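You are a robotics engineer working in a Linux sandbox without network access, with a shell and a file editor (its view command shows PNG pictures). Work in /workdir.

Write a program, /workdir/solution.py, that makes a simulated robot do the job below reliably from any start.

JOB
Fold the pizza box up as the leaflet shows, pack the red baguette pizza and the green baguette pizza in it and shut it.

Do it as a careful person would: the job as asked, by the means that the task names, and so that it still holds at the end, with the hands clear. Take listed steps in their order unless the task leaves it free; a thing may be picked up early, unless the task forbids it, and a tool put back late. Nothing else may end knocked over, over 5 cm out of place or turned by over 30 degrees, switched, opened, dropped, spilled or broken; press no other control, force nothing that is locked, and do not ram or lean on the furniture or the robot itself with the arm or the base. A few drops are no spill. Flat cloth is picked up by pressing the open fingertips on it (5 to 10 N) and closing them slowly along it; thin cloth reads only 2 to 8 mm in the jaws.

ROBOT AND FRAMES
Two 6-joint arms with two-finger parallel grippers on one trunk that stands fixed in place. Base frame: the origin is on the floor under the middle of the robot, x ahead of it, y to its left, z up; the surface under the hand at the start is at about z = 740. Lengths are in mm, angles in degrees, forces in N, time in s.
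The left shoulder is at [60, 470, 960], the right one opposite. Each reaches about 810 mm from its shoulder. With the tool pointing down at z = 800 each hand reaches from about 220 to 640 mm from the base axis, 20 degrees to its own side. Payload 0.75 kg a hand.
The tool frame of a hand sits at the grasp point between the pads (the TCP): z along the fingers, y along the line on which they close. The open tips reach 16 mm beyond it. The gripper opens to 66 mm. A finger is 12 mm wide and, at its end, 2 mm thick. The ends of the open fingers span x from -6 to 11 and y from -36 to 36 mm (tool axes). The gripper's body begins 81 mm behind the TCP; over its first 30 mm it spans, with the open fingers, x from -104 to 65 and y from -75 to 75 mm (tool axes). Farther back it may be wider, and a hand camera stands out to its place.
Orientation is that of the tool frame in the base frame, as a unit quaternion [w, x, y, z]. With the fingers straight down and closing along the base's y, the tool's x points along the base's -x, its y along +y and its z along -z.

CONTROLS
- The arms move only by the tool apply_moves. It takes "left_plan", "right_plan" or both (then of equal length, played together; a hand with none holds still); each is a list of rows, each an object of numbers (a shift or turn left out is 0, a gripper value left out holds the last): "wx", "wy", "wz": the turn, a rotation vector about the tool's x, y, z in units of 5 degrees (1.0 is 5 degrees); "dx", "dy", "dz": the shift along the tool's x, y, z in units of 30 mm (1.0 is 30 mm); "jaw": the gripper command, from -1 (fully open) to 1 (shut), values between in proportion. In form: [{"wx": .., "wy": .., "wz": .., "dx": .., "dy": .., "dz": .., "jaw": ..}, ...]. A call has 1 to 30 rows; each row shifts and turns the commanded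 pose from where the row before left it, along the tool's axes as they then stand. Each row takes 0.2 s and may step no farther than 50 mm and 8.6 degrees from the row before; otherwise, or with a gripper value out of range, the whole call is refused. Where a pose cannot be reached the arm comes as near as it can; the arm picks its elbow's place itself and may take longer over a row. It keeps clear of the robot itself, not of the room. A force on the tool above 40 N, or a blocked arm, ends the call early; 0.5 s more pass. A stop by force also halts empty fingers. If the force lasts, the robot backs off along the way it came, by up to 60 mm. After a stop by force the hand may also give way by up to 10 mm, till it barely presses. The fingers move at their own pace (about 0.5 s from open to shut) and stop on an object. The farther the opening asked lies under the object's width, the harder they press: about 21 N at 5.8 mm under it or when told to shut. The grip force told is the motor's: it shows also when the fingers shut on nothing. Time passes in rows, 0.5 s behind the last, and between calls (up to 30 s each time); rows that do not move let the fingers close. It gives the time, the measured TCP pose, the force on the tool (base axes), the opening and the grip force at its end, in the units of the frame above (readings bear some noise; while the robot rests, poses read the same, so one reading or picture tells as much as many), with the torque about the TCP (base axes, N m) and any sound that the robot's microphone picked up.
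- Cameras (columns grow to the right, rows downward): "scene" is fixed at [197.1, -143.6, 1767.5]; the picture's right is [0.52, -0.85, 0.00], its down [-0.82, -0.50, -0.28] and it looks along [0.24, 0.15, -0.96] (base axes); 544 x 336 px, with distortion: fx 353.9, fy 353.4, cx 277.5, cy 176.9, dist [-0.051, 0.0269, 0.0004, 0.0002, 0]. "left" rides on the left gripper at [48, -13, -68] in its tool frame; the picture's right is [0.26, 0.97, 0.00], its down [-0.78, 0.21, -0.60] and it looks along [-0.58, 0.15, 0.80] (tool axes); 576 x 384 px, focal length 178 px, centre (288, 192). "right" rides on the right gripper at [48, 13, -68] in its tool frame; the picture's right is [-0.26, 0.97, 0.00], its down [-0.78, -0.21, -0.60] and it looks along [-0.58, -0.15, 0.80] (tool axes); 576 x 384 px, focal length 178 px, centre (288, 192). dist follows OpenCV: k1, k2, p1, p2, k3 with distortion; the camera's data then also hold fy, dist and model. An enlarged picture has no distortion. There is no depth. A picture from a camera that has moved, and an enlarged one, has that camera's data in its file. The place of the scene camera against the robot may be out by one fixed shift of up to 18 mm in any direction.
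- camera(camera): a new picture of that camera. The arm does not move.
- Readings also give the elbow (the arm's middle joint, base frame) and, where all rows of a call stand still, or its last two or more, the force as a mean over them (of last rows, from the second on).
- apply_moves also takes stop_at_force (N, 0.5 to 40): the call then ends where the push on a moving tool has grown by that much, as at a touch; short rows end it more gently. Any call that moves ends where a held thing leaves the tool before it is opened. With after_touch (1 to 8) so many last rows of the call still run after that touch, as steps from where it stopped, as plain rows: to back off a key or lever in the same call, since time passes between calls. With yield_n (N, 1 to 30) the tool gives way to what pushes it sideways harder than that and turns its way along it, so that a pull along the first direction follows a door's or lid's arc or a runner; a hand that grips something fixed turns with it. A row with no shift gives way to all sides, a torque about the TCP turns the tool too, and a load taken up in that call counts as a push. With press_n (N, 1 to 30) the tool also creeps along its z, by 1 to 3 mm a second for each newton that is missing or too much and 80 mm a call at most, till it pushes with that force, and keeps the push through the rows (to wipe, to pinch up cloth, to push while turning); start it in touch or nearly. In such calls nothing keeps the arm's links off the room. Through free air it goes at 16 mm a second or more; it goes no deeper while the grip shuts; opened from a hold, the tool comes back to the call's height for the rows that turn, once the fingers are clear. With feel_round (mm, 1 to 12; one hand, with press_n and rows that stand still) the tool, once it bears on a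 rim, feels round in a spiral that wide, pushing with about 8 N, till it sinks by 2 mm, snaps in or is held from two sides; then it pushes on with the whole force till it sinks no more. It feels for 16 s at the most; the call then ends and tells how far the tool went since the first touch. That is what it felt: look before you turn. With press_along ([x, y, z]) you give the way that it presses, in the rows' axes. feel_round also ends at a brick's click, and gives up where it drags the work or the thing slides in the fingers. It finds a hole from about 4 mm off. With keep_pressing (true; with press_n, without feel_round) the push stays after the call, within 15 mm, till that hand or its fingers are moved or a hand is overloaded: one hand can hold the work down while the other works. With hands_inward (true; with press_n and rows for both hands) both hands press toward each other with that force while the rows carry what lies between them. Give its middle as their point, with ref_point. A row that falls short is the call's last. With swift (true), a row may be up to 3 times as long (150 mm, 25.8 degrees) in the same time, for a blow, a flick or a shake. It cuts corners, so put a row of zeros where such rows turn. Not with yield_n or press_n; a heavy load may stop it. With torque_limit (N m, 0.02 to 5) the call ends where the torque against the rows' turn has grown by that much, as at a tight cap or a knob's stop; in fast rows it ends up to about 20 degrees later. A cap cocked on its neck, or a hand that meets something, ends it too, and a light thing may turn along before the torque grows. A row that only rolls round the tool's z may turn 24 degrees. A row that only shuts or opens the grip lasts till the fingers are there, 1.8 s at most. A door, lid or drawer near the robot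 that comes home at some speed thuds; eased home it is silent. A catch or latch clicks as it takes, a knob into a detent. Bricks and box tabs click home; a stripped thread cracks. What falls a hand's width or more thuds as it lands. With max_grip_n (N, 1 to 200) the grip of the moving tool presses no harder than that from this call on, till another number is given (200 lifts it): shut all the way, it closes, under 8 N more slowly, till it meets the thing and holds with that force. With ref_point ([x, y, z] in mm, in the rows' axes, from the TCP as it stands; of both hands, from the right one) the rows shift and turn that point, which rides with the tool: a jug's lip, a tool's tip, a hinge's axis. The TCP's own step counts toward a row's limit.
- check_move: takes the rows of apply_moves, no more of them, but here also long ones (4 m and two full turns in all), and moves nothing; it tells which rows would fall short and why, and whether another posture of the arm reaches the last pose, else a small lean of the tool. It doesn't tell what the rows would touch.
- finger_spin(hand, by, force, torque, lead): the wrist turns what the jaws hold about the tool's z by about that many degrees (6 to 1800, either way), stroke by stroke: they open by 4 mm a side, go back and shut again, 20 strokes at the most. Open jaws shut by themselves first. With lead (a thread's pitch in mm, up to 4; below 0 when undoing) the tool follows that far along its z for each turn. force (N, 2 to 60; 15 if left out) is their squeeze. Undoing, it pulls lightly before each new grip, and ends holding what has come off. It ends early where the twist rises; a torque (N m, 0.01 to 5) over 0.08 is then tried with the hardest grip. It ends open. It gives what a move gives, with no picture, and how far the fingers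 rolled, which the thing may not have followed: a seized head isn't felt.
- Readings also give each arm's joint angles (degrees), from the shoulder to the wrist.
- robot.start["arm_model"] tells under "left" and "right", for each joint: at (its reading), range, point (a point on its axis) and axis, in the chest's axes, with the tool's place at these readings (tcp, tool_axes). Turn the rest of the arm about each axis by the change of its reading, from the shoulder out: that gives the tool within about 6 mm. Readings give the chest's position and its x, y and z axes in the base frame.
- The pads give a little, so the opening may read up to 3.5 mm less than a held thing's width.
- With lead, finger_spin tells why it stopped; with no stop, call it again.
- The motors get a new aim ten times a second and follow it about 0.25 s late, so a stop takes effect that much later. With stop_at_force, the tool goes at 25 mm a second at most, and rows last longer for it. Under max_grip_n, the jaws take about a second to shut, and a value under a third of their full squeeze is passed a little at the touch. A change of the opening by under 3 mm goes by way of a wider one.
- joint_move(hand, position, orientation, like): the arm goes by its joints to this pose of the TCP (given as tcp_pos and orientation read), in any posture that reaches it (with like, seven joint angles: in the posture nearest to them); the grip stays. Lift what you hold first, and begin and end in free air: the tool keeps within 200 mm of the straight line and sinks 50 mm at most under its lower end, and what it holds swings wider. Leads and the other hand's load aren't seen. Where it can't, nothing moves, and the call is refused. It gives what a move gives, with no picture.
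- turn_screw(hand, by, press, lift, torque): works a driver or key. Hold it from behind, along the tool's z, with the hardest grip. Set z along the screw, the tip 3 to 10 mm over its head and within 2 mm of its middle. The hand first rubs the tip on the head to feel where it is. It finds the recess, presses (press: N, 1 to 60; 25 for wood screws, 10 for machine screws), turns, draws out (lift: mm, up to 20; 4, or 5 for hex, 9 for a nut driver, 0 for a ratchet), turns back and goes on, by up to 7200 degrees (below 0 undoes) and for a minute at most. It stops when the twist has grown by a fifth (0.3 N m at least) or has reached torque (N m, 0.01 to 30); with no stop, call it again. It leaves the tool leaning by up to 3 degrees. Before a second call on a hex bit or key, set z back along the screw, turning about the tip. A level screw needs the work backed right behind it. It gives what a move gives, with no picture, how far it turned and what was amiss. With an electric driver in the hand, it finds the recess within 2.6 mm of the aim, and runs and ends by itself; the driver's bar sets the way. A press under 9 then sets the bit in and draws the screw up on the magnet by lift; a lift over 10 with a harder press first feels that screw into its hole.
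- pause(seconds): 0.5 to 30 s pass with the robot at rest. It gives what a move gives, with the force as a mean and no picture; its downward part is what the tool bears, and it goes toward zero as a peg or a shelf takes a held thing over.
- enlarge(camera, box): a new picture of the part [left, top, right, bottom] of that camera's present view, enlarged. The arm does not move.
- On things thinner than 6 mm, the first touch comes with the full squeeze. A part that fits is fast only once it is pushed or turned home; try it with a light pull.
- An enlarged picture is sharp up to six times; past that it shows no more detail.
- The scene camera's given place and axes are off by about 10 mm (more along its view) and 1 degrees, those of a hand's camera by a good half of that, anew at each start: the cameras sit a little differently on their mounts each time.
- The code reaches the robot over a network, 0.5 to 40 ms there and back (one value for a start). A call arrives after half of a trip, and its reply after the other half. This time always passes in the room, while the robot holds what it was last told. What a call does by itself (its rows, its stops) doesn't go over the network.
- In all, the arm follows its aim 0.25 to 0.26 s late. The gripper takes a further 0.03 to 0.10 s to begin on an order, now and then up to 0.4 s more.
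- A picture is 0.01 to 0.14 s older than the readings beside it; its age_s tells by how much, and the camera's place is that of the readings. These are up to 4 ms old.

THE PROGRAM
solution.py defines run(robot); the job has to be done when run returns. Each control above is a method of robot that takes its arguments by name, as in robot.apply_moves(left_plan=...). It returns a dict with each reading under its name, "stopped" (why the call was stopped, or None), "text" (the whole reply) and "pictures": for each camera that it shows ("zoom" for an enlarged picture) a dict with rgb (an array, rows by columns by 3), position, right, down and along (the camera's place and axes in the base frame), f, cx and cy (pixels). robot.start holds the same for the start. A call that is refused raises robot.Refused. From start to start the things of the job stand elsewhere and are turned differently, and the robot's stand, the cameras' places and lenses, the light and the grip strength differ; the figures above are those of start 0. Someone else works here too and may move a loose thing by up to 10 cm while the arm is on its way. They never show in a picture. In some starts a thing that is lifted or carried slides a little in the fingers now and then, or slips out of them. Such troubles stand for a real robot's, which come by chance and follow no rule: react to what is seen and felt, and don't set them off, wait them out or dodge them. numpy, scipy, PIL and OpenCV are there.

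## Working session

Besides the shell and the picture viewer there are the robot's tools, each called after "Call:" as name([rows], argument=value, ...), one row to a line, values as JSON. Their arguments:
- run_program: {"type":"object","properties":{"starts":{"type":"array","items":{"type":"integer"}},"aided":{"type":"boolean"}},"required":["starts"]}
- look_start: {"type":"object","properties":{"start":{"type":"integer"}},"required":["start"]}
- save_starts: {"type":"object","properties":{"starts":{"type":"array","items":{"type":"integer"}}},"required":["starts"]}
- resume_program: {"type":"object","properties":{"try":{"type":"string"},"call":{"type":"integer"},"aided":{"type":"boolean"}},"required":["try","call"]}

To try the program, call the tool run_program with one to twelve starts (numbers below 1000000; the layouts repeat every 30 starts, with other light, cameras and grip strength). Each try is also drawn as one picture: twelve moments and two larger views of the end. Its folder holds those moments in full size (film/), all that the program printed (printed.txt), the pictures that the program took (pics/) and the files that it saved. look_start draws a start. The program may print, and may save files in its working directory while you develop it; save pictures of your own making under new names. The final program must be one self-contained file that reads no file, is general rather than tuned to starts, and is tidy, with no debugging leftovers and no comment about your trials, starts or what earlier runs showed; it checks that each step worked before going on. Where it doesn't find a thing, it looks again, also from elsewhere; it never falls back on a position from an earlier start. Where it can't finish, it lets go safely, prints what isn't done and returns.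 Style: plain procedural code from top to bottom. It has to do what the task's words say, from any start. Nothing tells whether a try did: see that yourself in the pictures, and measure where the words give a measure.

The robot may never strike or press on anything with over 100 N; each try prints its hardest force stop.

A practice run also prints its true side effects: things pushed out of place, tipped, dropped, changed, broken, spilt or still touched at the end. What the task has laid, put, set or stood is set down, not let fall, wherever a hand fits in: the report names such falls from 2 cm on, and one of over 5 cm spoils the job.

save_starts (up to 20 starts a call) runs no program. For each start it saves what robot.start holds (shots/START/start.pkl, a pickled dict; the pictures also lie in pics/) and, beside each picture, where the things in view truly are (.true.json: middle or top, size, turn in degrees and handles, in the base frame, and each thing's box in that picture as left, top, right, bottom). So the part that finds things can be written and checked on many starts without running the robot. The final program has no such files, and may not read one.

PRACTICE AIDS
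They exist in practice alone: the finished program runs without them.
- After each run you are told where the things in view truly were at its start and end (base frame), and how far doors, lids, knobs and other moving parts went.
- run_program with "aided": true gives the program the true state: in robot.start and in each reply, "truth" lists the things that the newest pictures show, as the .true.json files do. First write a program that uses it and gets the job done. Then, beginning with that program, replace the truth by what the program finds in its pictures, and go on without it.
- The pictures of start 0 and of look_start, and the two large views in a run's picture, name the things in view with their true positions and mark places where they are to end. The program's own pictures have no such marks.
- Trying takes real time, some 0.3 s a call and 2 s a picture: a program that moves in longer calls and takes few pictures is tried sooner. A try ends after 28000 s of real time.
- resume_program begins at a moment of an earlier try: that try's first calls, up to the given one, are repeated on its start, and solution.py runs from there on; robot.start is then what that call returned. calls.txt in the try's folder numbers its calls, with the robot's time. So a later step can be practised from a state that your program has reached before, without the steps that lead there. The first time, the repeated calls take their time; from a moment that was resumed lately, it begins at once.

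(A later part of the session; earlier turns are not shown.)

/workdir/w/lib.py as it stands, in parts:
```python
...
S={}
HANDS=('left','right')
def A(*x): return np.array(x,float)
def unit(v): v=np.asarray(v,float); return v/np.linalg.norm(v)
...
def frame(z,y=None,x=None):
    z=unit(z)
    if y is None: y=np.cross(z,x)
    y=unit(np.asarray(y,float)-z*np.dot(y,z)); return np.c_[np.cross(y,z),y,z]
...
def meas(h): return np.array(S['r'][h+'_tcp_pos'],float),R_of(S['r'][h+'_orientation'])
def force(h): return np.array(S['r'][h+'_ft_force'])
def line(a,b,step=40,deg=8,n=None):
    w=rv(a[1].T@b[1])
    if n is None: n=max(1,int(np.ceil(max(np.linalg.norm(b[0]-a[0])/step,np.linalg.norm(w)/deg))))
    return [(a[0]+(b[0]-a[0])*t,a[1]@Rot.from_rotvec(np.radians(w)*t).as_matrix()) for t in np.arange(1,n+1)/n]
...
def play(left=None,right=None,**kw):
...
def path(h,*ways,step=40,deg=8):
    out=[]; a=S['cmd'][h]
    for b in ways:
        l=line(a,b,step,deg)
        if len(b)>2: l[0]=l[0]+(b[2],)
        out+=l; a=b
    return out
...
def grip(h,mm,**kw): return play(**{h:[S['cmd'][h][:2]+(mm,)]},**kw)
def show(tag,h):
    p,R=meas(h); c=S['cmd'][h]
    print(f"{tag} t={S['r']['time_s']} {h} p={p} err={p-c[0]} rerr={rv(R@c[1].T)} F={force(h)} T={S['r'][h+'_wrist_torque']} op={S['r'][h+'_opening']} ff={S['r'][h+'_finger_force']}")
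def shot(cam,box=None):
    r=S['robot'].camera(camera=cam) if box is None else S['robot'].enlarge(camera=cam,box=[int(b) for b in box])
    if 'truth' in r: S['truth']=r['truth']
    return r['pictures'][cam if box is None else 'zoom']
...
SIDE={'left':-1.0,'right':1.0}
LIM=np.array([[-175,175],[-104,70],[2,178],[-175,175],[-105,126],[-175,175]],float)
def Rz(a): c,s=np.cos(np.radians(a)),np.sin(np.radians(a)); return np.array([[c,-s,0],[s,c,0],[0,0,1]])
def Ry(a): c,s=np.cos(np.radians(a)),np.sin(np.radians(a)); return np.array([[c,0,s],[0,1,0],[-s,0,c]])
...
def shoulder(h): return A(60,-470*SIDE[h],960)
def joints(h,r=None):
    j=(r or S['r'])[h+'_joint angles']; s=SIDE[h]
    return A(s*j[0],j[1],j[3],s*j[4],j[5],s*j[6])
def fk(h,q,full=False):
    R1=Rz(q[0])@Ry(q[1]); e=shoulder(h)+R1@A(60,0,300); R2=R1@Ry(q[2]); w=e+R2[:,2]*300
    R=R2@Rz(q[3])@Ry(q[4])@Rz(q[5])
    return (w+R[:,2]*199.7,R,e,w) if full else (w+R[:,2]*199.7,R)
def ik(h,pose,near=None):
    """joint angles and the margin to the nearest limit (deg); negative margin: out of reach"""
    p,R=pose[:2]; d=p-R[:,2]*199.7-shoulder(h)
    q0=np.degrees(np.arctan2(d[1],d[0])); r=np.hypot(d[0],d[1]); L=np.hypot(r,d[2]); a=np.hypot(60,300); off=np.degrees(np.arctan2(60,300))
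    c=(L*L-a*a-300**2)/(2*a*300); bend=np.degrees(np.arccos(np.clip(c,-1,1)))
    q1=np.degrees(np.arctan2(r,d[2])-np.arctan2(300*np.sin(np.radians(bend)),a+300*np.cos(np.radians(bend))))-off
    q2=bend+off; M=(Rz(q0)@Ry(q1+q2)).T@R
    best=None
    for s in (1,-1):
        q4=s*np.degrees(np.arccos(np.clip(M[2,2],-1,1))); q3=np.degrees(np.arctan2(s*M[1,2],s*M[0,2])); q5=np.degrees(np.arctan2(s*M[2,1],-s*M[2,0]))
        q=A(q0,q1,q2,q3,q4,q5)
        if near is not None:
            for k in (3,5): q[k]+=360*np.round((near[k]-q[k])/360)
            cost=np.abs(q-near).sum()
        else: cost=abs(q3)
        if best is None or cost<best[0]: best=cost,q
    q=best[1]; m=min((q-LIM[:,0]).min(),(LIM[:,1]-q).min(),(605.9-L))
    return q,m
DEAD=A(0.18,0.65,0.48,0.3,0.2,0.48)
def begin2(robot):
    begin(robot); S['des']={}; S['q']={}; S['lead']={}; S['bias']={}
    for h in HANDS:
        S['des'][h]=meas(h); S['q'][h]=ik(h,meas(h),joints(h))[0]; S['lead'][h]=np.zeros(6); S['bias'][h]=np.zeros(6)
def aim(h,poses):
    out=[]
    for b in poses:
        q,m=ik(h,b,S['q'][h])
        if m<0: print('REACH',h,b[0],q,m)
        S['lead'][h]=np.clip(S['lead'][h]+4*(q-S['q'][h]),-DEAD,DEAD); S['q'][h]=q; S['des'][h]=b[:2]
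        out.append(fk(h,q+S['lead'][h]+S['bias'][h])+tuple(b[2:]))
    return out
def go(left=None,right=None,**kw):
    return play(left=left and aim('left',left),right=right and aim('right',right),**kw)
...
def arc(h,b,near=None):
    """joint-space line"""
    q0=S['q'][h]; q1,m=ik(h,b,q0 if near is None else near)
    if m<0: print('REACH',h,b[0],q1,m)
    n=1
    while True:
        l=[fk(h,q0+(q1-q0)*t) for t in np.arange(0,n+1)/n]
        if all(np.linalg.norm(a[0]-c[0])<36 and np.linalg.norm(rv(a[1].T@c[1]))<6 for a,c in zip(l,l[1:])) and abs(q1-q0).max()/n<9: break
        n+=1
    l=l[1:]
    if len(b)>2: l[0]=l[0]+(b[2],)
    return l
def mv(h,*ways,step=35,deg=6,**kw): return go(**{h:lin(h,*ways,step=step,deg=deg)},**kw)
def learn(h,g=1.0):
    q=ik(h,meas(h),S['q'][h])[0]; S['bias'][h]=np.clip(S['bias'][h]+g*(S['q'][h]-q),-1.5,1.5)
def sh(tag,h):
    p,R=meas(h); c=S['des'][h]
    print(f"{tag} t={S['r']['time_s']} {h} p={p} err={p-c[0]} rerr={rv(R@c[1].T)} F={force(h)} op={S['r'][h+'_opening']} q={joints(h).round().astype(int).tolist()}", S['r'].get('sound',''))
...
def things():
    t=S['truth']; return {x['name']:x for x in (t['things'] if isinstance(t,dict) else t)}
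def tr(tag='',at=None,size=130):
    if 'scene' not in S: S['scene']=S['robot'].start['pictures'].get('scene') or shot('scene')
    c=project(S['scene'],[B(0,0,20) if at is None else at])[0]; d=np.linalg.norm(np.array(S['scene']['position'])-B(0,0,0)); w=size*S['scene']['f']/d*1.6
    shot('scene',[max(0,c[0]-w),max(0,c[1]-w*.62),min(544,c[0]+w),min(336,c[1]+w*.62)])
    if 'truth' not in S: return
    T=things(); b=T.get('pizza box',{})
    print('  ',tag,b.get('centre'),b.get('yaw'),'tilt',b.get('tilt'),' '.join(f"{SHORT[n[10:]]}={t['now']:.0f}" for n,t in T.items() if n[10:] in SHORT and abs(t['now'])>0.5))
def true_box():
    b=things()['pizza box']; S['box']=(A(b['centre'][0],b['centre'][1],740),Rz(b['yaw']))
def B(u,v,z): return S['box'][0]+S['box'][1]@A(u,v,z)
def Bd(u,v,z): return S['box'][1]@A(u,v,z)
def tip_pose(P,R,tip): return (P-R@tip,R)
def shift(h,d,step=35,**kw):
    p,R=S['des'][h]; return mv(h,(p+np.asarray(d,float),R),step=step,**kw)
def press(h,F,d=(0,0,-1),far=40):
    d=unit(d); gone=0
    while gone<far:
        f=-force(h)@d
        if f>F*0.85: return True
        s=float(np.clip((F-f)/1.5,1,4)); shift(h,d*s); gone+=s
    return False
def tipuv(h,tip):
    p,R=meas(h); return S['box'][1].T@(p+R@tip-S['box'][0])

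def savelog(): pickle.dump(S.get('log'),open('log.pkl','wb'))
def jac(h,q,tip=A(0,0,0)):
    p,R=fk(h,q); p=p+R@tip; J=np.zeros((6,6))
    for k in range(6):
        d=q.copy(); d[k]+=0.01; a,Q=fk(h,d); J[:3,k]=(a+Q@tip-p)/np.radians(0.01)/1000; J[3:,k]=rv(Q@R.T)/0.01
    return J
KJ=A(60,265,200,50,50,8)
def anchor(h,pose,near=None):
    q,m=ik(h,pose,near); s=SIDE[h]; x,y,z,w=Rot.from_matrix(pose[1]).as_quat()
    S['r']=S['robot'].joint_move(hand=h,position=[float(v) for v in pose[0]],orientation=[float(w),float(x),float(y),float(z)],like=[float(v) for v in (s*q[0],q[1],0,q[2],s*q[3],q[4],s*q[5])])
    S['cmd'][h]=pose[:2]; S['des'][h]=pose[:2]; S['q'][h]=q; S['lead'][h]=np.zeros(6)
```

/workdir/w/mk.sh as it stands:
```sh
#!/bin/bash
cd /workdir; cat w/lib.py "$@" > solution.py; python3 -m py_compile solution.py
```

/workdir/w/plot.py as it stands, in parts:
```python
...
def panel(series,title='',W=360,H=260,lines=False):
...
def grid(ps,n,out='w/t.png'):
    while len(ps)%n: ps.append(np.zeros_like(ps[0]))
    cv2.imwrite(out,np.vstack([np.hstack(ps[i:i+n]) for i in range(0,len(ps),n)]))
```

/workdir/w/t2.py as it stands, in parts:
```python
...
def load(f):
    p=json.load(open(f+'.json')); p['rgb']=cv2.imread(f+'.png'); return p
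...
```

Call:
run_program(starts=[5])

```text
start 5: the program crashed; ended at 22 s after 20 calls; force stops 0; side effects: none; picture: runs/011_start5/film.png
truly, at the start (base frame, mm): pizza box middle [336.0, -21.0, 741.0], turned -2.0 degrees; red baguette pizza middle [342.0, -296.0, 761.0], turned 105.0 degrees; pizza box inside top [336.0, -19.0, 743.0], turned -2.0 degrees; green baguette pizza middle [356.0, -362.0, 761.0], turned 100.0 degrees; pizza box left side middle [218.0, -17.0, 741.0], turned to 0.0 degrees (shut 90.0, open 0.0); serving board middle [349.0, -329.0, 746.0], turned 102.0 degrees; pizza box back wall middle [341.0, 102.0, 741.0], turned to -0.0 degrees (shut 90.0, open 0.0); pizza box left back ear middle [223.0, 106.0, 741.0], turned to 0.0 degrees (shut 90.0, open 0.0); red napkin middle [336.0, -552.0, 757.0], its own corners [[353.0, -622.0, 741.0], [434.0, -527.0, 764.0], [373.0, -429.0, 741.0], [257.0, -562.0, 741.0]], 34% lying open; pizza box front wall middle [332.0, -144.0, 741.0], turned to -0.0 degrees (shut 90.0, open 0.0); pizza box left front ear middle [214.0, -139.0, 741.0], turned to -0.0 degrees (shut 90.0, open 0.0); pizza box right side middle [454.0, -26.0, 741.0], turned to 0.0 degrees (shut 90.0, open 0.0); pizza box wall top middle [330.0, -174.0, 741.0], turned to -0.0 degrees (shut 90.0, open 0.0); yellow dish cloth middle [564.0, -553.0, 754.0], its own corners [[664.0, -554.0, 751.0], [613.0, -515.0, 741.0], [461.0, -527.0, 741.0], [583.0, -667.0, 742.0]], 37% lying open; pizza box right back ear middle [459.0, 97.0, 741.0], turned to 0.0 degrees (shut 90.0, open 0.0); pizza box inner wall middle [329.0, -203.0, 741.0], turned to -0.0 degrees (shut 90.0, open 0.0)
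truly, at the end (base frame, mm): pizza box middle [336.0, -21.0, 741.0], turned -2.0 degrees; red baguette pizza middle [342.0, -296.0, 761.0], turned 105.0 degrees; pizza box inside top [336.0, -19.0, 743.0], turned -2.0 degrees; green baguette pizza middle [356.0, -362.0, 761.0], turned 100.0 degrees; blue pot lid middle [486.0, 502.0, 747.0], turned 90.0 degrees; brown pot lid middle [391.0, 502.0, 747.0], turned 90.0 degrees; pizza box lid flap middle [350.0, 333.0, 741.0], turned to 0.0 degrees (shut 90.0, open 0.0); pizza box right lid wing middle [453.0, 219.0, 741.0], turned to 0.0 degrees (shut 90.0, open 0.0); timer knob middle [576.0, 580.0, 749.0], turned -20.0 degrees; red pot lid middle [486.0, 590.0, 747.0], turned 90.0 degrees; brown pot lid middle [391.0, 590.0, 747.0], turned 90.0 degrees; pizza box lid middle [345.0, 220.0, 741.0], turned to 0.0 degrees (shut 90.0, open 0.0); serving board middle [349.0, -329.0, 746.0], turned 102.0 degrees; red napkin middle [336.0, -552.0, 757.0], its own corners [[353.0, -622.0, 741.0], [434.0, -527.0, 764.0], [373.0, -429.0, 741.0], [257.0, -562.0, 741.0]], 34% lying open; pizza box right back ear middle [459.0, 97.0, 741.0], turned to 0.0 degrees (shut 90.0, open 0.0); yellow dish cloth middle [564.0, -553.0, 754.0], its own corners [[664.0, -554.0, 751.0], [613.0, -515.0, 741.0], [461.0, -527.0, 741.0], [583.0, -667.0, 742.0]], 37% lying open
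truly, parts that move: pizza box left side turns from 90 (shut) to 0 (open) degrees: 0 at the start, 0 to 0 on the way, 0 at the end; pizza box back wall turns from 90 (shut) to 0 (open) degrees: -0 at the start, -0 to -0 on the way, -0 at the end; pizza box left back ear turns from 90 (shut) to 0 (open) degrees: 0 at the start, 0 to 0 on the way, 0 at the end; pizza box front wall turns from 90 (shut) to 0 (open) degrees: -0 at the start, -0 to -0 on the way, -0 at the end; pizza box left front ear turns from 90 (shut) to 0 (open) degrees: -0 at the start, -0 to -0 on the way, -0 at the end; pizza box right side turns from 90 (shut) to 0 (open) degrees: 0 at the start, 0 to 0 on the way, 0 at the end; pizza box wall top turns from 90 (shut) to 0 (open) degrees: -0 at the start, -0 to -0 on the way, -0 at the end; pizza box right back ear turns from 90 (shut) to 0 (open) degrees: 0 at the start, 0 to 0 on the way, 0 at the end
anch t=1.8 left p=[528.2 380.4 889.5] err=[ -2.7   0.4 -16.7] rerr=[0.3 2.3 0.1] F=[ 2.8  0.3 -0.6] op=65.7 q=[-11, 27, 86, 1, 65, -12] 
[  3.5   5.5 -21.1] [ -0.2   8.1 -30.6]
[  3.   -3.1 -11.1] [  5.6  -5.6 -29.6]
[ 3.   3.  -9.3] [  4.6   3.8 -25.3]
Traceback (most recent call last):
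  File "solution.py", line 194, in run
    play(**{h:[fk(h,q+np.degrees(tau/KJ)+DEAD*np.clip(tau/KJ*200,-1,1))]*3})
    ~~~~^^^^^^^^^^^^^^^^^^^^^^^^^^^^^^^^^^^^^^^^^^^^^^^^^^^^^^^^^^^^^^^^^^^^
  File "solution.py", line 39, in play
    r=S['robot'].apply_moves(**args,**kw); S['r']=r
Refused: row 1 steps farther than a row can; nothing moved
```

```bash
cd /workdir; cat >> w/lib.py <<'E'
def run(robot):
    try: main(robot)
    except Exception as e:
        import traceback; print(traceback.format_exc()[-600:])
    finally: savelog()
E
cat > w/e5.py <<'E'
def main(robot):
    begin2(robot); rng=np.random.default_rng(1); S['log']=[]
    global DEAD
    DEAD=DEAD*0
    for k in range(2):
        for i in range(25):
            P={}
            for h in HANDS:
                while True:
                    q=A(SIDE[h]*rng.uniform(-10,35),rng.uniform(-10,45),rng.uniform(70,130),rng.uniform(-60,60),rng.uniform(20,80),rng.uniform(-100,100))
                    p,R=fk(h,q)
                    if 900<p[2]<1050 and 300<p[0]<520 and -p[1]*SIDE[h]>150: break
                P[h]=arc(h,(p,R))
            go(**P)
        S['log'].append('jm')
        if k==0:
            for h in HANDS: anchor(h,(A(450,-300*SIDE[h],950),frame([0,0,-1],[0,1,0]))); sh('jm',h)
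            S['log'].append(({h:S['cmd'][h] for h in HANDS},{k:v for k,v in S['r'].items() if k not in ('pictures','text','truth')}))
            for i in range(2):
                go(left=[S['des']['left']],right=[S['des']['right']]); sh('null','left'); sh('null','right')
E
w/mk.sh w/e5.py
```

```text
(no output)
```

Call:
run_program(starts=[13])

```text
start 13: the program ran to its end; ended at 188 s after 58 calls; force stops 0; side effects: none; picture: runs/012_start13/film.png
truly, at the start (base frame, mm): pizza box middle [483.0, 198.0, 741.0], turned -6.0 degrees; red baguette pizza middle [549.0, -104.0, 761.0], turned 90.0 degrees; pizza box inside top [483.0, 200.0, 743.0], turned -6.0 degrees; green baguette pizza middle [545.0, -172.0, 761.0], turned 85.0 degrees; pizza box left side middle [366.0, 210.0, 741.0], turned to 0.0 degrees (shut 90.0, open 0.0); pizza box left front ear middle [353.0, 88.0, 741.0], turned to -0.0 degrees (shut 90.0, open 0.0); pizza box front wall middle [471.0, 76.0, 741.0], turned to -0.0 degrees (shut 90.0, open 0.0); pizza box left back ear middle [378.0, 332.0, 741.0], turned to 0.0 degrees (shut 90.0, open 0.0); pizza box wall top middle [468.0, 46.0, 741.0], turned to -0.0 degrees (shut 90.0, open 0.0); pizza box inner wall middle [464.0, 17.0, 741.0], turned to -0.0 degrees (shut 90.0, open 0.0); red napkin middle [386.0, -352.0, 757.0], its own corners [[403.0, -422.0, 741.0], [484.0, -327.0, 764.0], [423.0, -229.0, 741.0], [307.0, -362.0, 741.0]], 34% lying open; pizza box back wall middle [496.0, 321.0, 741.0], turned to -0.0 degrees (shut 90.0, open 0.0); divider middle [706.0, -800.0, 769.0], turned 90.0 degrees; pizza box right side middle [601.0, 186.0, 741.0], turned to 0.0 degrees (shut 90.0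, open 0.0); pizza box right front ear middle [588.0, 64.0, 741.0], turned to -0.0 degrees (shut 90.0, open 0.0); pizza box left lid wing middle [401.0, 453.0, 741.0], turned to 0.0 degrees (shut 90.0, open 0.0)
truly, at the end (base frame, mm): pizza box middle [483.0, 198.0, 741.0], turned -6.0 degrees; red baguette pizza middle [549.0, -104.0, 761.0], turned 90.0 degrees; pizza box inside top [483.0, 200.0, 743.0], turned -6.0 degrees; green baguette pizza middle [545.0, -172.0, 761.0], turned 85.0 degrees; serving board middle [547.0, -138.0, 746.0], turned 87.0 degrees
truly, parts that move: pizza box left side turns from 90 (shut) to 0 (open) degrees: 0 at the start, 0 to 0 on the way, 0 at the end; pizza box left front ear turns from 90 (shut) to 0 (open) degrees: -0 at the start, -0 to -0 on the way, -0 at the end; pizza box front wall turns from 90 (shut) to 0 (open) degrees: -0 at the start, -0 to -0 on the way, -0 at the end; pizza box left back ear turns from 90 (shut) to 0 (open) degrees: 0 at the start, 0 to 0 on the way, 0 at the end; pizza box wall top turns from 90 (shut) to 0 (open) degrees: -0 at the start, -0 to -0 on the way, -0 at the end; pizza box inner wall turns from 90 (shut) to 0 (open) degrees: -0 at the start, -0 to -0 on the way, -0 at the end; pizza box back wall turns from 90 (shut) to 0 (open) degrees: -0 at the start, -0 to -0 on the way, -0 at the end; pizza box right side turns from 90 (shut) to 0 (open) degrees: 0 at the start, 0 to 0 on the way, 0 at the end
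 115.  175.7 -52.  589.1] -414.0847022857927
REACH right [ 405.  -317.2  965.3] [ 24.4  -3.5 114.2 178.9 -53.3 591.5] -416.48940686815126
REACH right [ 402.  -312.   969.7] [ 23.9  -3.7 113.5 182.  -54.6 593.9] -418.89411145050997
REACH right [ 399.2 -306.5  974.6] [ 23.5  -3.9 112.7 185.1 -55.9 596.3] -421.29881603286856
REACH right [ 396.4 -300.8  980. ] [ 23.   -4.1 112.  188.2 -57.2 598.7] -423.70352061522715
REACH right [ 393.7 -294.7  986. ] [ 22.6  -4.3 111.2 191.4 -58.5 601.1] -426.1082251975856
REACH right [ 391.1 -288.5  992.5] [ 22.2  -4.4 110.5 194.5 -59.9 603.5] -428.5129297799442
REACH right [ 388.6 -282.2  999.6] [ 21.7  -4.6 109.7 197.6 -61.2 605.9] -430.9176343623029
   TEXT right hand out of reach, approached as far as the arm can: row 19 (row 19: joint 6 at its end (1 is at the shoulder); short by 7.0 mm and 5.0 degrees)
REACH left [393.  203.8 943.1] [ -22.9   20.4   92.6 -216.2  -79.1  169.4] -41.218507947675675
REACH right [ 514.6 -576.1  932.5] [ -9.4  14.1  98.4 168.7 -51.1 609. ] -434.0460182003103
REACH left [468.6 190.3 911.3] [ -20.1   26.4   90.2 -223.4  -62.7  172.9] -48.401418060707954
REACH left [442.8 192.4 921.6] [ -21.1   24.4   91.  -221.   -68.1  171.7] -46.007114689697204
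REACH left [417.6 196.9 932.1] [ -22.    22.4   91.8 -218.6  -73.6  170.6] -43.612811318686425
REACH left [393.  203.8 943.1] [ -22.9   20.4   92.6 -216.2  -79.1  169.4] -41.218507947675704
REACH right [ 409.8 -305.8  992.3] [ 18.6  -2.8 108.6 194.7 -60.2 606.2] -431.2304727461037
REACH right [ 429.4 -331.1  985.2] [ 15.5  -0.9 107.5 191.8 -59.2 606.5] -431.5433111299044
REACH right [ 447.2 -358.   978.2] [ 12.4   1.  106.3 188.9 -58.2 606.9] -431.8561495137051
REACH right [ 463.1 -386.3  971.3] [  9.3   2.9 105.2 186.1 -57.2 607.2] -432.1689878975059
REACH right [ 477.  -415.8  964.6] [  6.2   4.7 104.1 183.2 -56.2 607.5] -432.48182628130667
REACH right [ 488.9 -446.4  958. ] [  3.    6.6 102.9 180.3 -55.1 607.8] -432.79466466510735
REACH right [ 498.6 -477.9  951.5] [ -0.1   8.5 101.8 177.4 -54.1 608.1] -433.10750304890803
REACH right [ 506.2 -510.1  945.1] [ -3.2  10.4 100.7 174.5 -53.1 608.4] -433.4203414327088
REACH right [ 511.5 -542.9  938.8] [ -6.3  12.2  99.5 171.6 -52.1 608.7] -433.7331798165096
REACH right [ 514.6 -576.1  932.5] [ -9.4  14.1  98.4 168.7 -51.1 609. ] -434.0460182003103
   TEXT right hand out of reach, approached as far as the arm can: row 1 (row 1: joint 6 at its end (1 is at the shoulder); short by 10.0 mm and 2.0 degrees)
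```

```bash
cd /workdir; python3 - <<'E'
s=open('w/lib.py').read()
s=s.replace("""            for k in (3,5): q[k]+=360*np.round((near[k]-q[k])/360)
            cost=np.abs(q-near).sum()
        else: cost=abs(q3)
""","""            cost=np.abs(q-near).sum()
        else: cost=abs(q3)
        cost+=20*(np.maximum(LIM[:,0]+8-q,0)+np.maximum(q-LIM[:,1]+8,0))[3:].sum()
""")
s=s.replace("""    if m<0: print('REACH',h,b[0],q1,m)
    n=1""","""    if m<0: print('REACH',h,b[0],q1,m)
    return arcq(h,q1,*b[2:])
def arcq(h,q1,jaw=None):
    n=1; q0=S['q'][h]""")
s=s.replace("""    l=l[1:]
    if len(b)>2: l[0]=l[0]+(b[2],)""","""    l=l[1:]
    if jaw is not None: l[0]=l[0]+(jaw,)""")
s=s.replace("if m<0: print('REACH',h,b[0],q,m)","if m<0: raise Exception(f'REACH {h} {b[0]} {q} {m}')")
open('w/lib.py','w').write(s)
E
sed -i 's/P\[h\]=arc(h,(p,R))/P[h]=arcq(h,q)/' w/e5.py; w/mk.sh w/e5.py
```

```text
(no output)
```

Call:
run_program(starts=[13])

```text
start 13: the program ran to its end; ended at 229 s after 58 calls; force stops 0; side effects: none; picture: runs/013_start13/film.png
truly, at the start (base frame, mm): pizza box middle [483.0, 198.0, 741.0], turned -6.0 degrees; red baguette pizza middle [549.0, -104.0, 761.0], turned 90.0 degrees; pizza box inside top [483.0, 200.0, 743.0], turned -6.0 degrees; green baguette pizza middle [545.0, -172.0, 761.0], turned 85.0 degrees; pizza box left side middle [366.0, 210.0, 741.0], turned to 0.0 degrees (shut 90.0, open 0.0); pizza box left front ear middle [353.0, 88.0, 741.0], turned to -0.0 degrees (shut 90.0, open 0.0); pizza box front wall middle [471.0, 76.0, 741.0], turned to -0.0 degrees (shut 90.0, open 0.0); pizza box left back ear middle [378.0, 332.0, 741.0], turned to 0.0 degrees (shut 90.0, open 0.0);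 pizza box wall top middle [468.0, 46.0, 741.0], turned to -0.0 degrees (shut 90.0, open 0.0); pizza box inner wall middle [464.0, 17.0, 741.0], turned to -0.0 degrees (shut 90.0, open 0.0); red napkin middle [386.0, -352.0, 757.0], its own corners [[403.0, -422.0, 741.0], [484.0, -327.0, 764.0], [423.0, -229.0, 741.0], [307.0, -362.0, 741.0]], 34% lying open; pizza box back wall middle [496.0, 321.0, 741.0], turned to -0.0 degrees (shut 90.0, open 0.0); divider middle [706.0, -800.0, 769.0], turned 90.0 degrees; pizza box right side middle [601.0, 186.0, 741.0], turned to 0.0 degrees (shut 90.0, open 0.0); pizza box right front ear middle [588.0, 64.0, 741.0], turned to -0.0 degrees (shut 90.0, open 0.0); pizza box left lid wing middle [401.0, 453.0, 741.0], turned to 0.0 degrees (shut 90.0, open 0.0)
truly, at the end (base frame, mm): pizza box middle [483.0, 198.0, 741.0], turned -6.0 degrees; red baguette pizza middle [549.0, -104.0, 761.0], turned 90.0 degrees; pizza box inside top [483.0, 200.0, 743.0], turned -6.0 degrees; green baguette pizza middle [545.0, -172.0, 761.0], turned 85.0 degrees; pizza box left side middle [366.0, 210.0, 741.0], turned to 0.0 degrees (shut 90.0, open 0.0); pizza box left front ear middle [353.0, 88.0, 741.0], turned to -0.0 degrees (shut 90.0, open 0.0); pizza box left back ear middle [378.0, 332.0, 741.0], turned to 0.0 degrees (shut 90.0, open 0.0); pizza box front wall middle [471.0, 76.0, 741.0], turned to -0.0 degrees (shut 90.0, open 0.0); pizza box back wall middle [496.0, 321.0, 741.0], turned to -0.0 degrees (shut 90.0, open 0.0); pizza box wall top middle [468.0, 46.0, 741.0], turned to -0.0 degrees (shut 90.0, open 0.0); pizza box inner wall middle [464.0, 17.0, 741.0], turned to -0.0 degrees (shut 90.0, open 0.0); pizza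 box right side middle [601.0, 186.0, 741.0], turned to 0.0 degrees (shut 90.0, open 0.0); yellow dish cloth middle [614.0, -353.0, 754.0], its own corners [[714.0, -354.0, 751.0], [663.0, -315.0, 741.0], [511.0, -327.0, 741.0], [633.0, -467.0, 742.0]], 37% lying open; red napkin middle [386.0, -352.0, 757.0], its own corners [[403.0, -422.0, 741.0], [484.0, -327.0, 764.0], [423.0, -229.0, 741.0], [307.0, -362.0, 741.0]], 34% lying open; pizza box right front ear middle [588.0, 64.0, 741.0], turned to -0.0 degrees (shut 90.0, open 0.0); pizza box right back ear middle [613.0, 308.0, 741.0], turned to 0.0 degrees (shut 90.0, open 0.0)
truly, parts that move: pizza box left side turns from 90 (shut) to 0 (open) degrees: 0 at the start, 0 to 0 on the way, 0 at the end; pizza box left front ear turns from 90 (shut) to 0 (open) degrees: -0 at the start, -0 to -0 on the way, -0 at the end; pizza box front wall turns from 90 (shut) to 0 (open) degrees: -0 at the start, -0 to -0 on the way, -0 at the end; pizza box left back ear turns from 90 (shut) to 0 (open) degrees: 0 at the start, 0 to 0 on the way, 0 at the end; pizza box wall top turns from 90 (shut) to 0 (open) degrees: -0 at the start, -0 to -0 on the way, -0 at the end; pizza box inner wall turns from 90 (shut) to 0 (open) degrees: -0 at the start, -0 to -0 on the way, -0 at the end; pizza box back wall turns from 90 (shut) to 0 (open) degrees: -0 at the start, -0 to -0 on the way, -0 at the end; pizza box right side turns from 90 (shut) to 0 (open) degrees: 0 at the start, 0 to 0 on the way, 0 at the end
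jm t=113.0 left p=[446.  302.4 942.3] err=[-4.   2.4 -7.7] rerr=[ 0.3  1.5 -0.2] F=[-1.2  1.6  0.1] op=66.2 q=[-23, 16, 91, 0, 74, -23] 
jm t=114.5 right p=[ 444.1 -300.   941.9] err=[-5.9  0.  -8.1] rerr=[-0.3  1.5 -0.2] F=[-2.9 -1.5 -0.2] op=66.0 q=[24, 16, 92, 0, 74, 24] 
null t=115.2 left p=[446.6 302.4 942.4] err=[-3.4  2.4 -7.6] rerr=[ 0.3  1.5 -0.3] F=[-1.5  1.1  0.2] op=66.2 q=[-23, 16, 91, 0, 74, -23] 
null t=115.2 right p=[ 444.4 -300.3  941.9] err=[-5.6 -0.3 -8.1] rerr=[-0.5  1.4 -0.1] F=[-3.4  0.2 -0.7] op=66.0 q=[24, 16, 92, 0, 74, 24] 
null t=115.9 left p=[446.7 302.4 942.5] err=[-3.3  2.4 -7.5] rerr=[ 0.3  1.4 -0.3] F=[-2.3  1.2  0.4] op=66.2 q=[-23, 16, 91, 0, 74, -23] 
null t=115.9 right p=[ 444.5 -300.2  942. ] err=[-5.5 -0.2 -8. ] rerr=[-0.5  1.4 -0.1] F=[-2.3 -1.2 -0.4] op=66.0 q=[24, 16, 92, 0, 74, 24]
```

```bash
cd /workdir; cat > w/t3.py <<'E'
exec(open('w/lib.py').read())
from scipy.optimize import least_squares
np.set_printoptions(precision=2)
log=pickle.load(open('runs/013_start13/log.pkl','rb'))
k=log.index('jm'); segs=[log[:k],log[k+1:-1]]
for si,seg in enumerate(segs):
  for h in HANDS:
    rows=[]; prev=None
    for c,r in seg:
        S['r']=r; q=ik(h,meas(h),joints(h))[0]
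        if prev is not None and abs(q-prev).min()>1.5: rows.append((c[h],q,np.sign(q-prev),-jac(h,q).T@np.r_[force(h),r[h+'_wrist_torque']]))
        prev=q
    c0=seg[0][0][h][0]
    def grav(q):
        p,R,e,w=fk(h,q,True); n=Rz(q[0])@A(0,1,0); g=A(0,0,-1)
        cm=w+R[:,2]*90; ax=[n,n,unit(w-e),np.cross(R[:,2],unit(w-e))]
        return A(0,np.cross(cm-shoulder(h),g)@n/400,np.cross(cm-e,g)@n/300,np.cross(cm-w,g)@unit(w-e)/90,np.cross(cm-w,g)@(Rz(q[0])@Ry(q[1]+q[2])@Rz(q[3])@A(0,1,0))/90,np.cross(-R[:,0],g)@R[:,2])
    G=[grav(r[1]) for r in rows]
    def res(x):
        Q=Rot.from_rotvec(np.radians(x[3:6])).as_matrix(); o=[]
        for (c,q,sg,t),g in zip(rows,G):
            qc=ik(h,(Q@(c[0]-c0)+c0+x[:3],Q@c[1]),q)[0]
            o.append(q-qc+x[6:12]*sg-x[12:18]*g)
        return np.r_[np.ravel(o),x[12]]
    f=least_squares(res,np.zeros(18)); x=f.x
    print(si,h,len(rows),'off',x[:6],'dead',x[6:12],'sag',x[12:],'res',f.fun[:-1].reshape(-1,6).std(0),'fric',np.mean([r[2]*r[3] for r in rows],0))
E
python3 w/t3.py
```

```text
0 left 14 off [ 2.65 -2.48  8.32 -1.02 -1.14  0.02] dead [0.32 0.47 0.36 0.04 0.19 0.35] sag [-0.    1.36  0.54  0.81 -0.13 -0.38] res [0.12 0.08 0.13 0.17 0.23 0.23] fric [ 0.1   0.18  0.49 -0.03 -0.05  0.03]
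0 right 15 off [ 0.26 -0.4   3.67 -0.71 -1.04  0.02] dead [0.26 0.61 0.55 0.19 0.16 0.4 ] sag [-0.    1.08  0.48  0.7   0.37  0.42] res [0.16 0.14 0.15 0.2  0.16 0.23] fric [-0.02  0.18  0.69 -0.03 -0.07  0.03]
1 left 17 off [-1.4   0.71 -0.87  0.14  0.13  0.  ] dead [0.26 0.5  0.38 0.07 0.05 0.33] sag [0.   0.87 0.35 0.83 0.74 0.17] res [0.17 0.18 0.22 0.17 0.18 0.19] fric [0.06 0.1  0.51 0.02 0.2  0.03]
1 right 22 off [ 0.84 -0.01  1.65 -0.03 -0.21  0.02] dead [0.2  0.6  0.58 0.21 0.11 0.41] sag [ 0.    0.97  0.78  0.49  0.12 -0.09] res [0.14 0.22 0.18 0.22 0.14 0.28] fric [0.06 0.1  0.69 0.03 0.05 0.03]
```

```bash
cd /workdir; python3 - <<'E'
s=open('w/lib.py').read()
s=s.replace("DEAD=A(0.18,0.65,0.48,0.3,0.2,0.48)","""DEAD=A(0.25,0.56,0.47,0.15,0.12,0.38)
def sag(h,q):
    p,R,e,w=fk(h,q,True); n=Rz(q[0])@A(0,1,0); g=A(0,0,-1); cm=w+R[:,2]*90
    return A(0,np.cross(cm-shoulder(h),g)@n/400*0.95,np.cross(cm-e,g)@n/300*0.55,np.cross(cm-w,g)@unit(w-e)/90*0.65,np.cross(cm-w,g)@(Rz(q[0])@Ry(q[1]+q[2])@Rz(q[3])@A(0,1,0))/90*0.35,0)""")
s=s.replace("fk(h,q+S['lead'][h]+S['bias'][h])","fk(h,q+S['lead'][h]+S['bias'][h]-sag(h,q))")
open('w/lib.py','w').write(s)
E
cat > w/e5.py <<'E'
def main(robot):
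    begin2(robot); rng=np.random.default_rng(1); S['log']=[]
    for h,P,z,y in (('left',A(530,380,740),[0.1,0,-1],[0,1,0]),('left',A(530,380,740),[0,-0.7,-1],[1,0,0]),('right',A(540,-230,740),[0,0.1,-1],[0,1,0]),('right',A(540,-230,740),[-0.1,0.7,-1],[-1,0,0])):
        R=frame(z,y=y); tip=A(2.5,0,16)
        anchor(h,tip_pose(P+[0,0,150],R,tip)); grip(h,0)
        mv(h,tip_pose(P+[0,0,40],R,tip)); sh('',h); mv(h,tip_pose(P+[0,0,12],R,tip)); press(h,6)
        S['log'].append('start')
        for i in range(16):
            q=ik(h,meas(h),S['q'][h])[0]
            fz=rng.uniform(6,22); F=np.r_[rng.uniform(-.45,.45,2)*fz,-fz]
            tau=jac(h,q,tip)[:3].T@F
            play(**{h:line(S['cmd'][h],fk(h,q-sag(h,q)+np.degrees(tau/KJ)+DEAD*np.clip(tau/KJ*200,-1,1)),n=3)})
            if i<3: print(F,-force(h))
        S['log'].append('end')
        mv(h,tip_pose(P+[0,0,5],R,tip),step=5);mv(h,tip_pose(P+[0,0,150],R,tip))
E
w/mk.sh w/e5.py
cat > w/t3.py <<'E'
exec(open('w/lib.py').read()); exec(open('w/plot.py').read())
import glob
log=pickle.load(open(sorted(glob.glob('runs/*/log.pkl'))[-1],'rb'))
on=False; D=[]; seg=0
for e in log:
    if e=='start': on=True; seg+=1; continue
    if e=='end': on=False; continue
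    c,r=e
    for h in c:
        S['r']=r; q=ik(h,meas(h),joints(h))[0]; qc=ik(h,c[h],q)[0]
        tau=-jac(h,q).T@np.r_[r[h+'_ft_force'],r[h+'_wrist_torque']]
        D.append(np.r_[seg if on else 0,qc-q+sag(h,q),tau,q])
D=np.array(D)
grid([panel([(D[D[:,0]==s,1+k],D[D[:,0]==s,7+k]) for s in range(5)],str(k)) for k in range(6)],3)
E
```

```text
(no output)
```

Call:
run_program(starts=[5])

```text
start 5: the program ran to its end; ended at 122 s after 111 calls; force stops 0; side effects: none; picture: runs/014_start5/film.png
truly, at the start (base frame, mm): pizza box middle [336.0, -21.0, 741.0], turned -2.0 degrees; red baguette pizza middle [342.0, -296.0, 761.0], turned 105.0 degrees; pizza box inside top [336.0, -19.0, 743.0], turned -2.0 degrees; green baguette pizza middle [356.0, -362.0, 761.0], turned 100.0 degrees; pizza box left side middle [218.0, -17.0, 741.0], turned to 0.0 degrees (shut 90.0, open 0.0); serving board middle [349.0, -329.0, 746.0], turned 102.0 degrees; pizza box back wall middle [341.0, 102.0, 741.0], turned to -0.0 degrees (shut 90.0, open 0.0); pizza box left back ear middle [223.0, 106.0, 741.0], turned to 0.0 degrees (shut 90.0, open 0.0); red napkin middle [336.0, -552.0, 757.0], its own corners [[353.0, -622.0, 741.0], [434.0, -527.0, 764.0], [373.0, -429.0, 741.0], [257.0, -562.0, 741.0]], 34% lying open; pizza box front wall middle [332.0, -144.0, 741.0], turned to -0.0 degrees (shut 90.0, open 0.0); pizza box left front ear middle [214.0, -139.0, 741.0], turned to -0.0 degrees (shut 90.0, open 0.0); pizza box right side middle [454.0, -26.0, 741.0], turned to 0.0 degrees (shut 90.0, open 0.0); pizza box wall top middle [330.0, -174.0, 741.0], turned to -0.0 degrees (shut 90.0, open 0.0); yellow dish cloth middle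 [564.0, -553.0, 754.0], its own corners [[664.0, -554.0, 751.0], [613.0, -515.0, 741.0], [461.0, -527.0, 741.0], [583.0, -667.0, 742.0]], 37% lying open; pizza box right back ear middle [459.0, 97.0, 741.0], turned to 0.0 degrees (shut 90.0, open 0.0); pizza box inner wall middle [329.0, -203.0, 741.0], turned to -0.0 degrees (shut 90.0, open 0.0)
truly, at the end (base frame, mm): pizza box middle [336.0, -21.0, 741.0], turned -2.0 degrees; red baguette pizza middle [342.0, -296.0, 761.0], turned 105.0 degrees; pizza box inside top [336.0, -19.0, 743.0], turned -2.0 degrees; green baguette pizza middle [356.0, -362.0, 761.0], turned 100.0 degrees; pizza box right front ear middle [449.0, -148.0, 741.0], turned to -0.0 degrees (shut 90.0, open 0.0); blue pot lid middle [486.0, 502.0, 747.0], turned 90.0 degrees; brown pot lid middle [391.0, 502.0, 747.0], turned 90.0 degrees; timer knob middle [576.0, 580.0, 749.0], turned -20.0 degrees; serving board middle [349.0, -329.0, 746.0], turned 102.0 degrees; pizza box inner wall middle [329.0, -203.0, 741.0], turned to -0.0 degrees (shut 90.0, open 0.0); pizza box right lid wing middle [453.0, 219.0, 741.0], turned to 0.0 degrees (shut 90.0, open 0.0); pizza box wall top middle [330.0, -174.0, 741.0], turned to -0.0 degrees (shut 90.0, open 0.0); red pot lid middle [486.0, 590.0, 747.0], turned 90.0 degrees; pizza box lid flap middle [350.0, 333.0, 741.0], turned to 0.0 degrees (shut 90.0, open 0.0); pizza box right side middle [454.0, -26.0, 741.0], turned to 0.0 degrees (shut 90.0, open 0.0); pizza box front wall middle [332.0, -144.0, 741.0], turned to -0.0 degrees (shut 90.0, open 0.0)
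truly, parts that move: pizza box left side turns from 90 (shut) to 0 (open) degrees: 0 at the start, 0 to 0 on the way, 0 at the end; pizza box back wall turns from 90 (shut) to 0 (open) degrees: -0 at the start, -0 to -0 on the way, -0 at the end; pizza box left back ear turns from 90 (shut) to 0 (open) degrees: 0 at the start, 0 to 0 on the way, 0 at the end; pizza box front wall turns from 90 (shut) to 0 (open) degrees: -0 at the start, -0 to -0 on the way, -0 at the end; pizza box left front ear turns from 90 (shut) to 0 (open) degrees: -0 at the start, -0 to -0 on the way, -0 at the end; pizza box right side turns from 90 (shut) to 0 (open) degrees: 0 at the start, 0 to 0 on the way, 0 at the end; pizza box wall top turns from 90 (shut) to 0 (open) degrees: -0 at the start, -0 to -0 on the way, -0 at the end; pizza box right back ear turns from 90 (shut) to 0 (open) degrees: 0 at the start, 0 to 0 on the way, 0 at the end
 t=4.3 left p=[530.2 380.2 798.6] err=[-0.7  0.2  2.4] rerr=[0.  0.2 0. ] F=[ 0.8 -0.2  0. ] op=0.0 q=[-11, 34, 92, 1, 48, -12] 
[  5.8  -4.5 -14.2] [  7.3  -5.5 -19.2]
[ -3.6  -1.5 -21.2] [-11.1  -1.8 -21.4]
[ -1.6   0.9 -19.2] [ -7.6   1.9 -18.3]
 t=34.5 left p=[528.  384.7 796.3] err=[-2.  -2.4  1.8] rerr=[-0.2  0.2 -0.2] F=[ 1.1 -0.2  0.5] op=0.0 q=[4, 40, 90, -41, 61, 118] 
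[ 2.4  1.4 -8.4] [  2.6   2.  -14.6]
[ -5.2   5.1 -18.6] [ -9.3   8.8 -21. ]
[-3.4  2.9 -9.1] [ -6.    5.3 -13.4]
 t=67.5 right p=[ 542.7 -231.5  797.8] err=[0.2 0.1 1.9] rerr=[-0.1  0.1 -0.1] F=[0.3 0.5 0.1] op=0.0 q=[24, 46, 68, 6, 63, 22] 
[ 0.9 -0.8 -7.7] [ -1.   -3.5 -10. ]
[  2.4  -1.1 -17.6] [ -0.   -3.1 -19.7]
[  2.4   5.6 -19.9] [  1.2   7.8 -25.1]
 t=97.4 right p=[ 539.1 -235.   795.9] err=[-2.2  2.1  1.4] rerr=[-0.1 -0.1  0.5] F=[0.6 0.2 0.7] op=0.0 q=[14, 47, 76, 41, 61, -100] 
[  3.6  -2.6 -14.1] [  4.3  -4.9 -19.3]
[  0.4  -5.8 -18.3] [  1.3  -8.4 -21.8]
[ -1.9  -4.  -21.4] [ -5.   -6.4 -24.5]
```

```bash
cd /workdir; python3 w/t3.py
```

```text
(no output)
```

View /workdir/w/t.png

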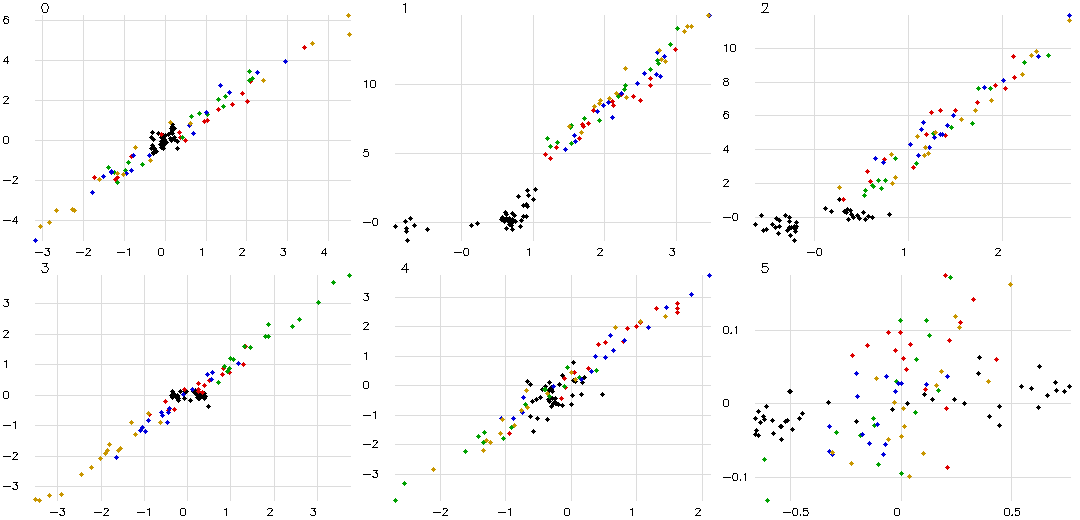

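```bash
cd /workdir; python3 - <<'E'
s=open('w/lib.py').read()
s=s.replace("KJ=A(60,265,200,50,50,8)","KJ=A(79,246,240,54,86,17)")
s=s.replace("out.append(fk(h,q+S['lead'][h]+S['bias'][h]-sag(h,q))+tuple(b[2:]))","""if len(b)>3: S['F'][h]=b[3]
        dq=np.degrees(jac(h,q,S['tip'][h])[:3].T@S['F'][h]/KJ) if S['F'][h].any() else 0
        out.append(fk(h,q+S['lead'][h]+S['bias'][h]-sag(h,q)+dq)+tuple(b[2:3]))""")
s=s.replace("S['lead']={}; S['bias']={}","S['lead']={}; S['bias']={}; S['F']={h:np.zeros(3) for h in HANDS}; S['tip']={h:A(2.5,0,16) for h in HANDS}")
s+='''
def push(h,F,to=None,n=3,jaw=None,run=True):
    """ramp the feed-forward force to F while moving to pose `to`"""
    F0=S['F'][h]; F=np.asarray(F,float); l=line(S['des'][h],to or S['des'][h],n=n)
    l=[b+(jaw,F0+(F-F0)*(i+1)/n) for i,b in enumerate(l)]
    return go(**{h:l}) if run else l
def seat(h):
    """take the measured place as the desired one"""
    S['des'][h]=(meas(h)[0],S['des'][h][1])
def land(h,F=4,far=30):
    for i in range(int(far/2.5)):
        shift(h,[0,0,-2.5])
        if force(h)[2]>F: break
    p,R=S['des'][h]; t=S['tip'][h]; m=meas(h); dz=(m[0]+m[1]@t)[2]-(p+R@t)[2]
    S['des'][h]=(p+[0,0,dz],R); return (m[0]+m[1]@t)[2]-740
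def home():
    for h in HANDS:
        p,R=meas(h); anchor(h,(p,frame([0,0,-1],[0,1,0])))
'''
open('w/lib.py','w').write(s)
E
cat > w/e3.py <<'E'
def main(robot):
    begin2(robot); S['truth']=robot.start['truth']; true_box(); home()
    Rh=frame(Bd(0,0.45,-1),y=Bd(1,0,0))
    if Rh[2,0]>0: Rh=Rh@Rz(180)
    hold=lambda z: tip_pose(B(0,-125,z),Rh,A(6,0,16))
    go(right=arc('right',hold(80)))
    mv('right',hold(12)); learn('right'); land('right'); push('right',[0,0,-25],n=4); sh('hold','right')
    for tilt in (12,30,5):
        tr(); true_box()
        Rl=frame(Bd(np.tan(np.radians(tilt)),0,-1),x=Bd(0,-1,0))
        sg=-np.sign(Rl[:,1]@Bd(1,0,0)); tip=A(2.5,sg*33,16); S['tip']['left']=tip
        L=lambda u,z: tip_pose(B(u,-20,z),Rl,tip)
        go(left=arc('left',L(-156,60)))
        mv('left',L(-156,10)); learn('left'); z0=land('left')
        push('left',[0,0,-4]); print(tilt,'touch',z0,tipuv('left',tip),force('left'))
        push('left',Bd(6,0,-3),L(-144,z0),n=6); print('  in',tipuv('left',tip),force('left'))
        shot('left',[100,60,460,300])
        push('left',Bd(6,0,0),n=3); print('  in',tipuv('left',tip),force('left'))
        u0=tipuv('left',tip)[0]
        for a in (2,5,10,15,20,30):
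            c,s=np.cos(np.radians(a)),np.sin(np.radians(a))
            push('left',Bd(6*c,0,1.5),L(u0+53*(1-c),z0+53*s),n=4); print('  up',tipuv('left',tip),force('left'),end=''); tr('',B(-130,-20,0),70)
            if a==10: shot('left',[100,60,460,300])
            if a>=10 and things()['pizza box left side']['now']<3: break
        push('left',[0,0,0]); shift('left',Bd(-25,0,0)); tr('free')
        if things()['pizza box left side']['now']>3: break
        shift('left',Bd(0,0,40))
E
w/mk.sh w/e3.py
```

```text
(no output)
```

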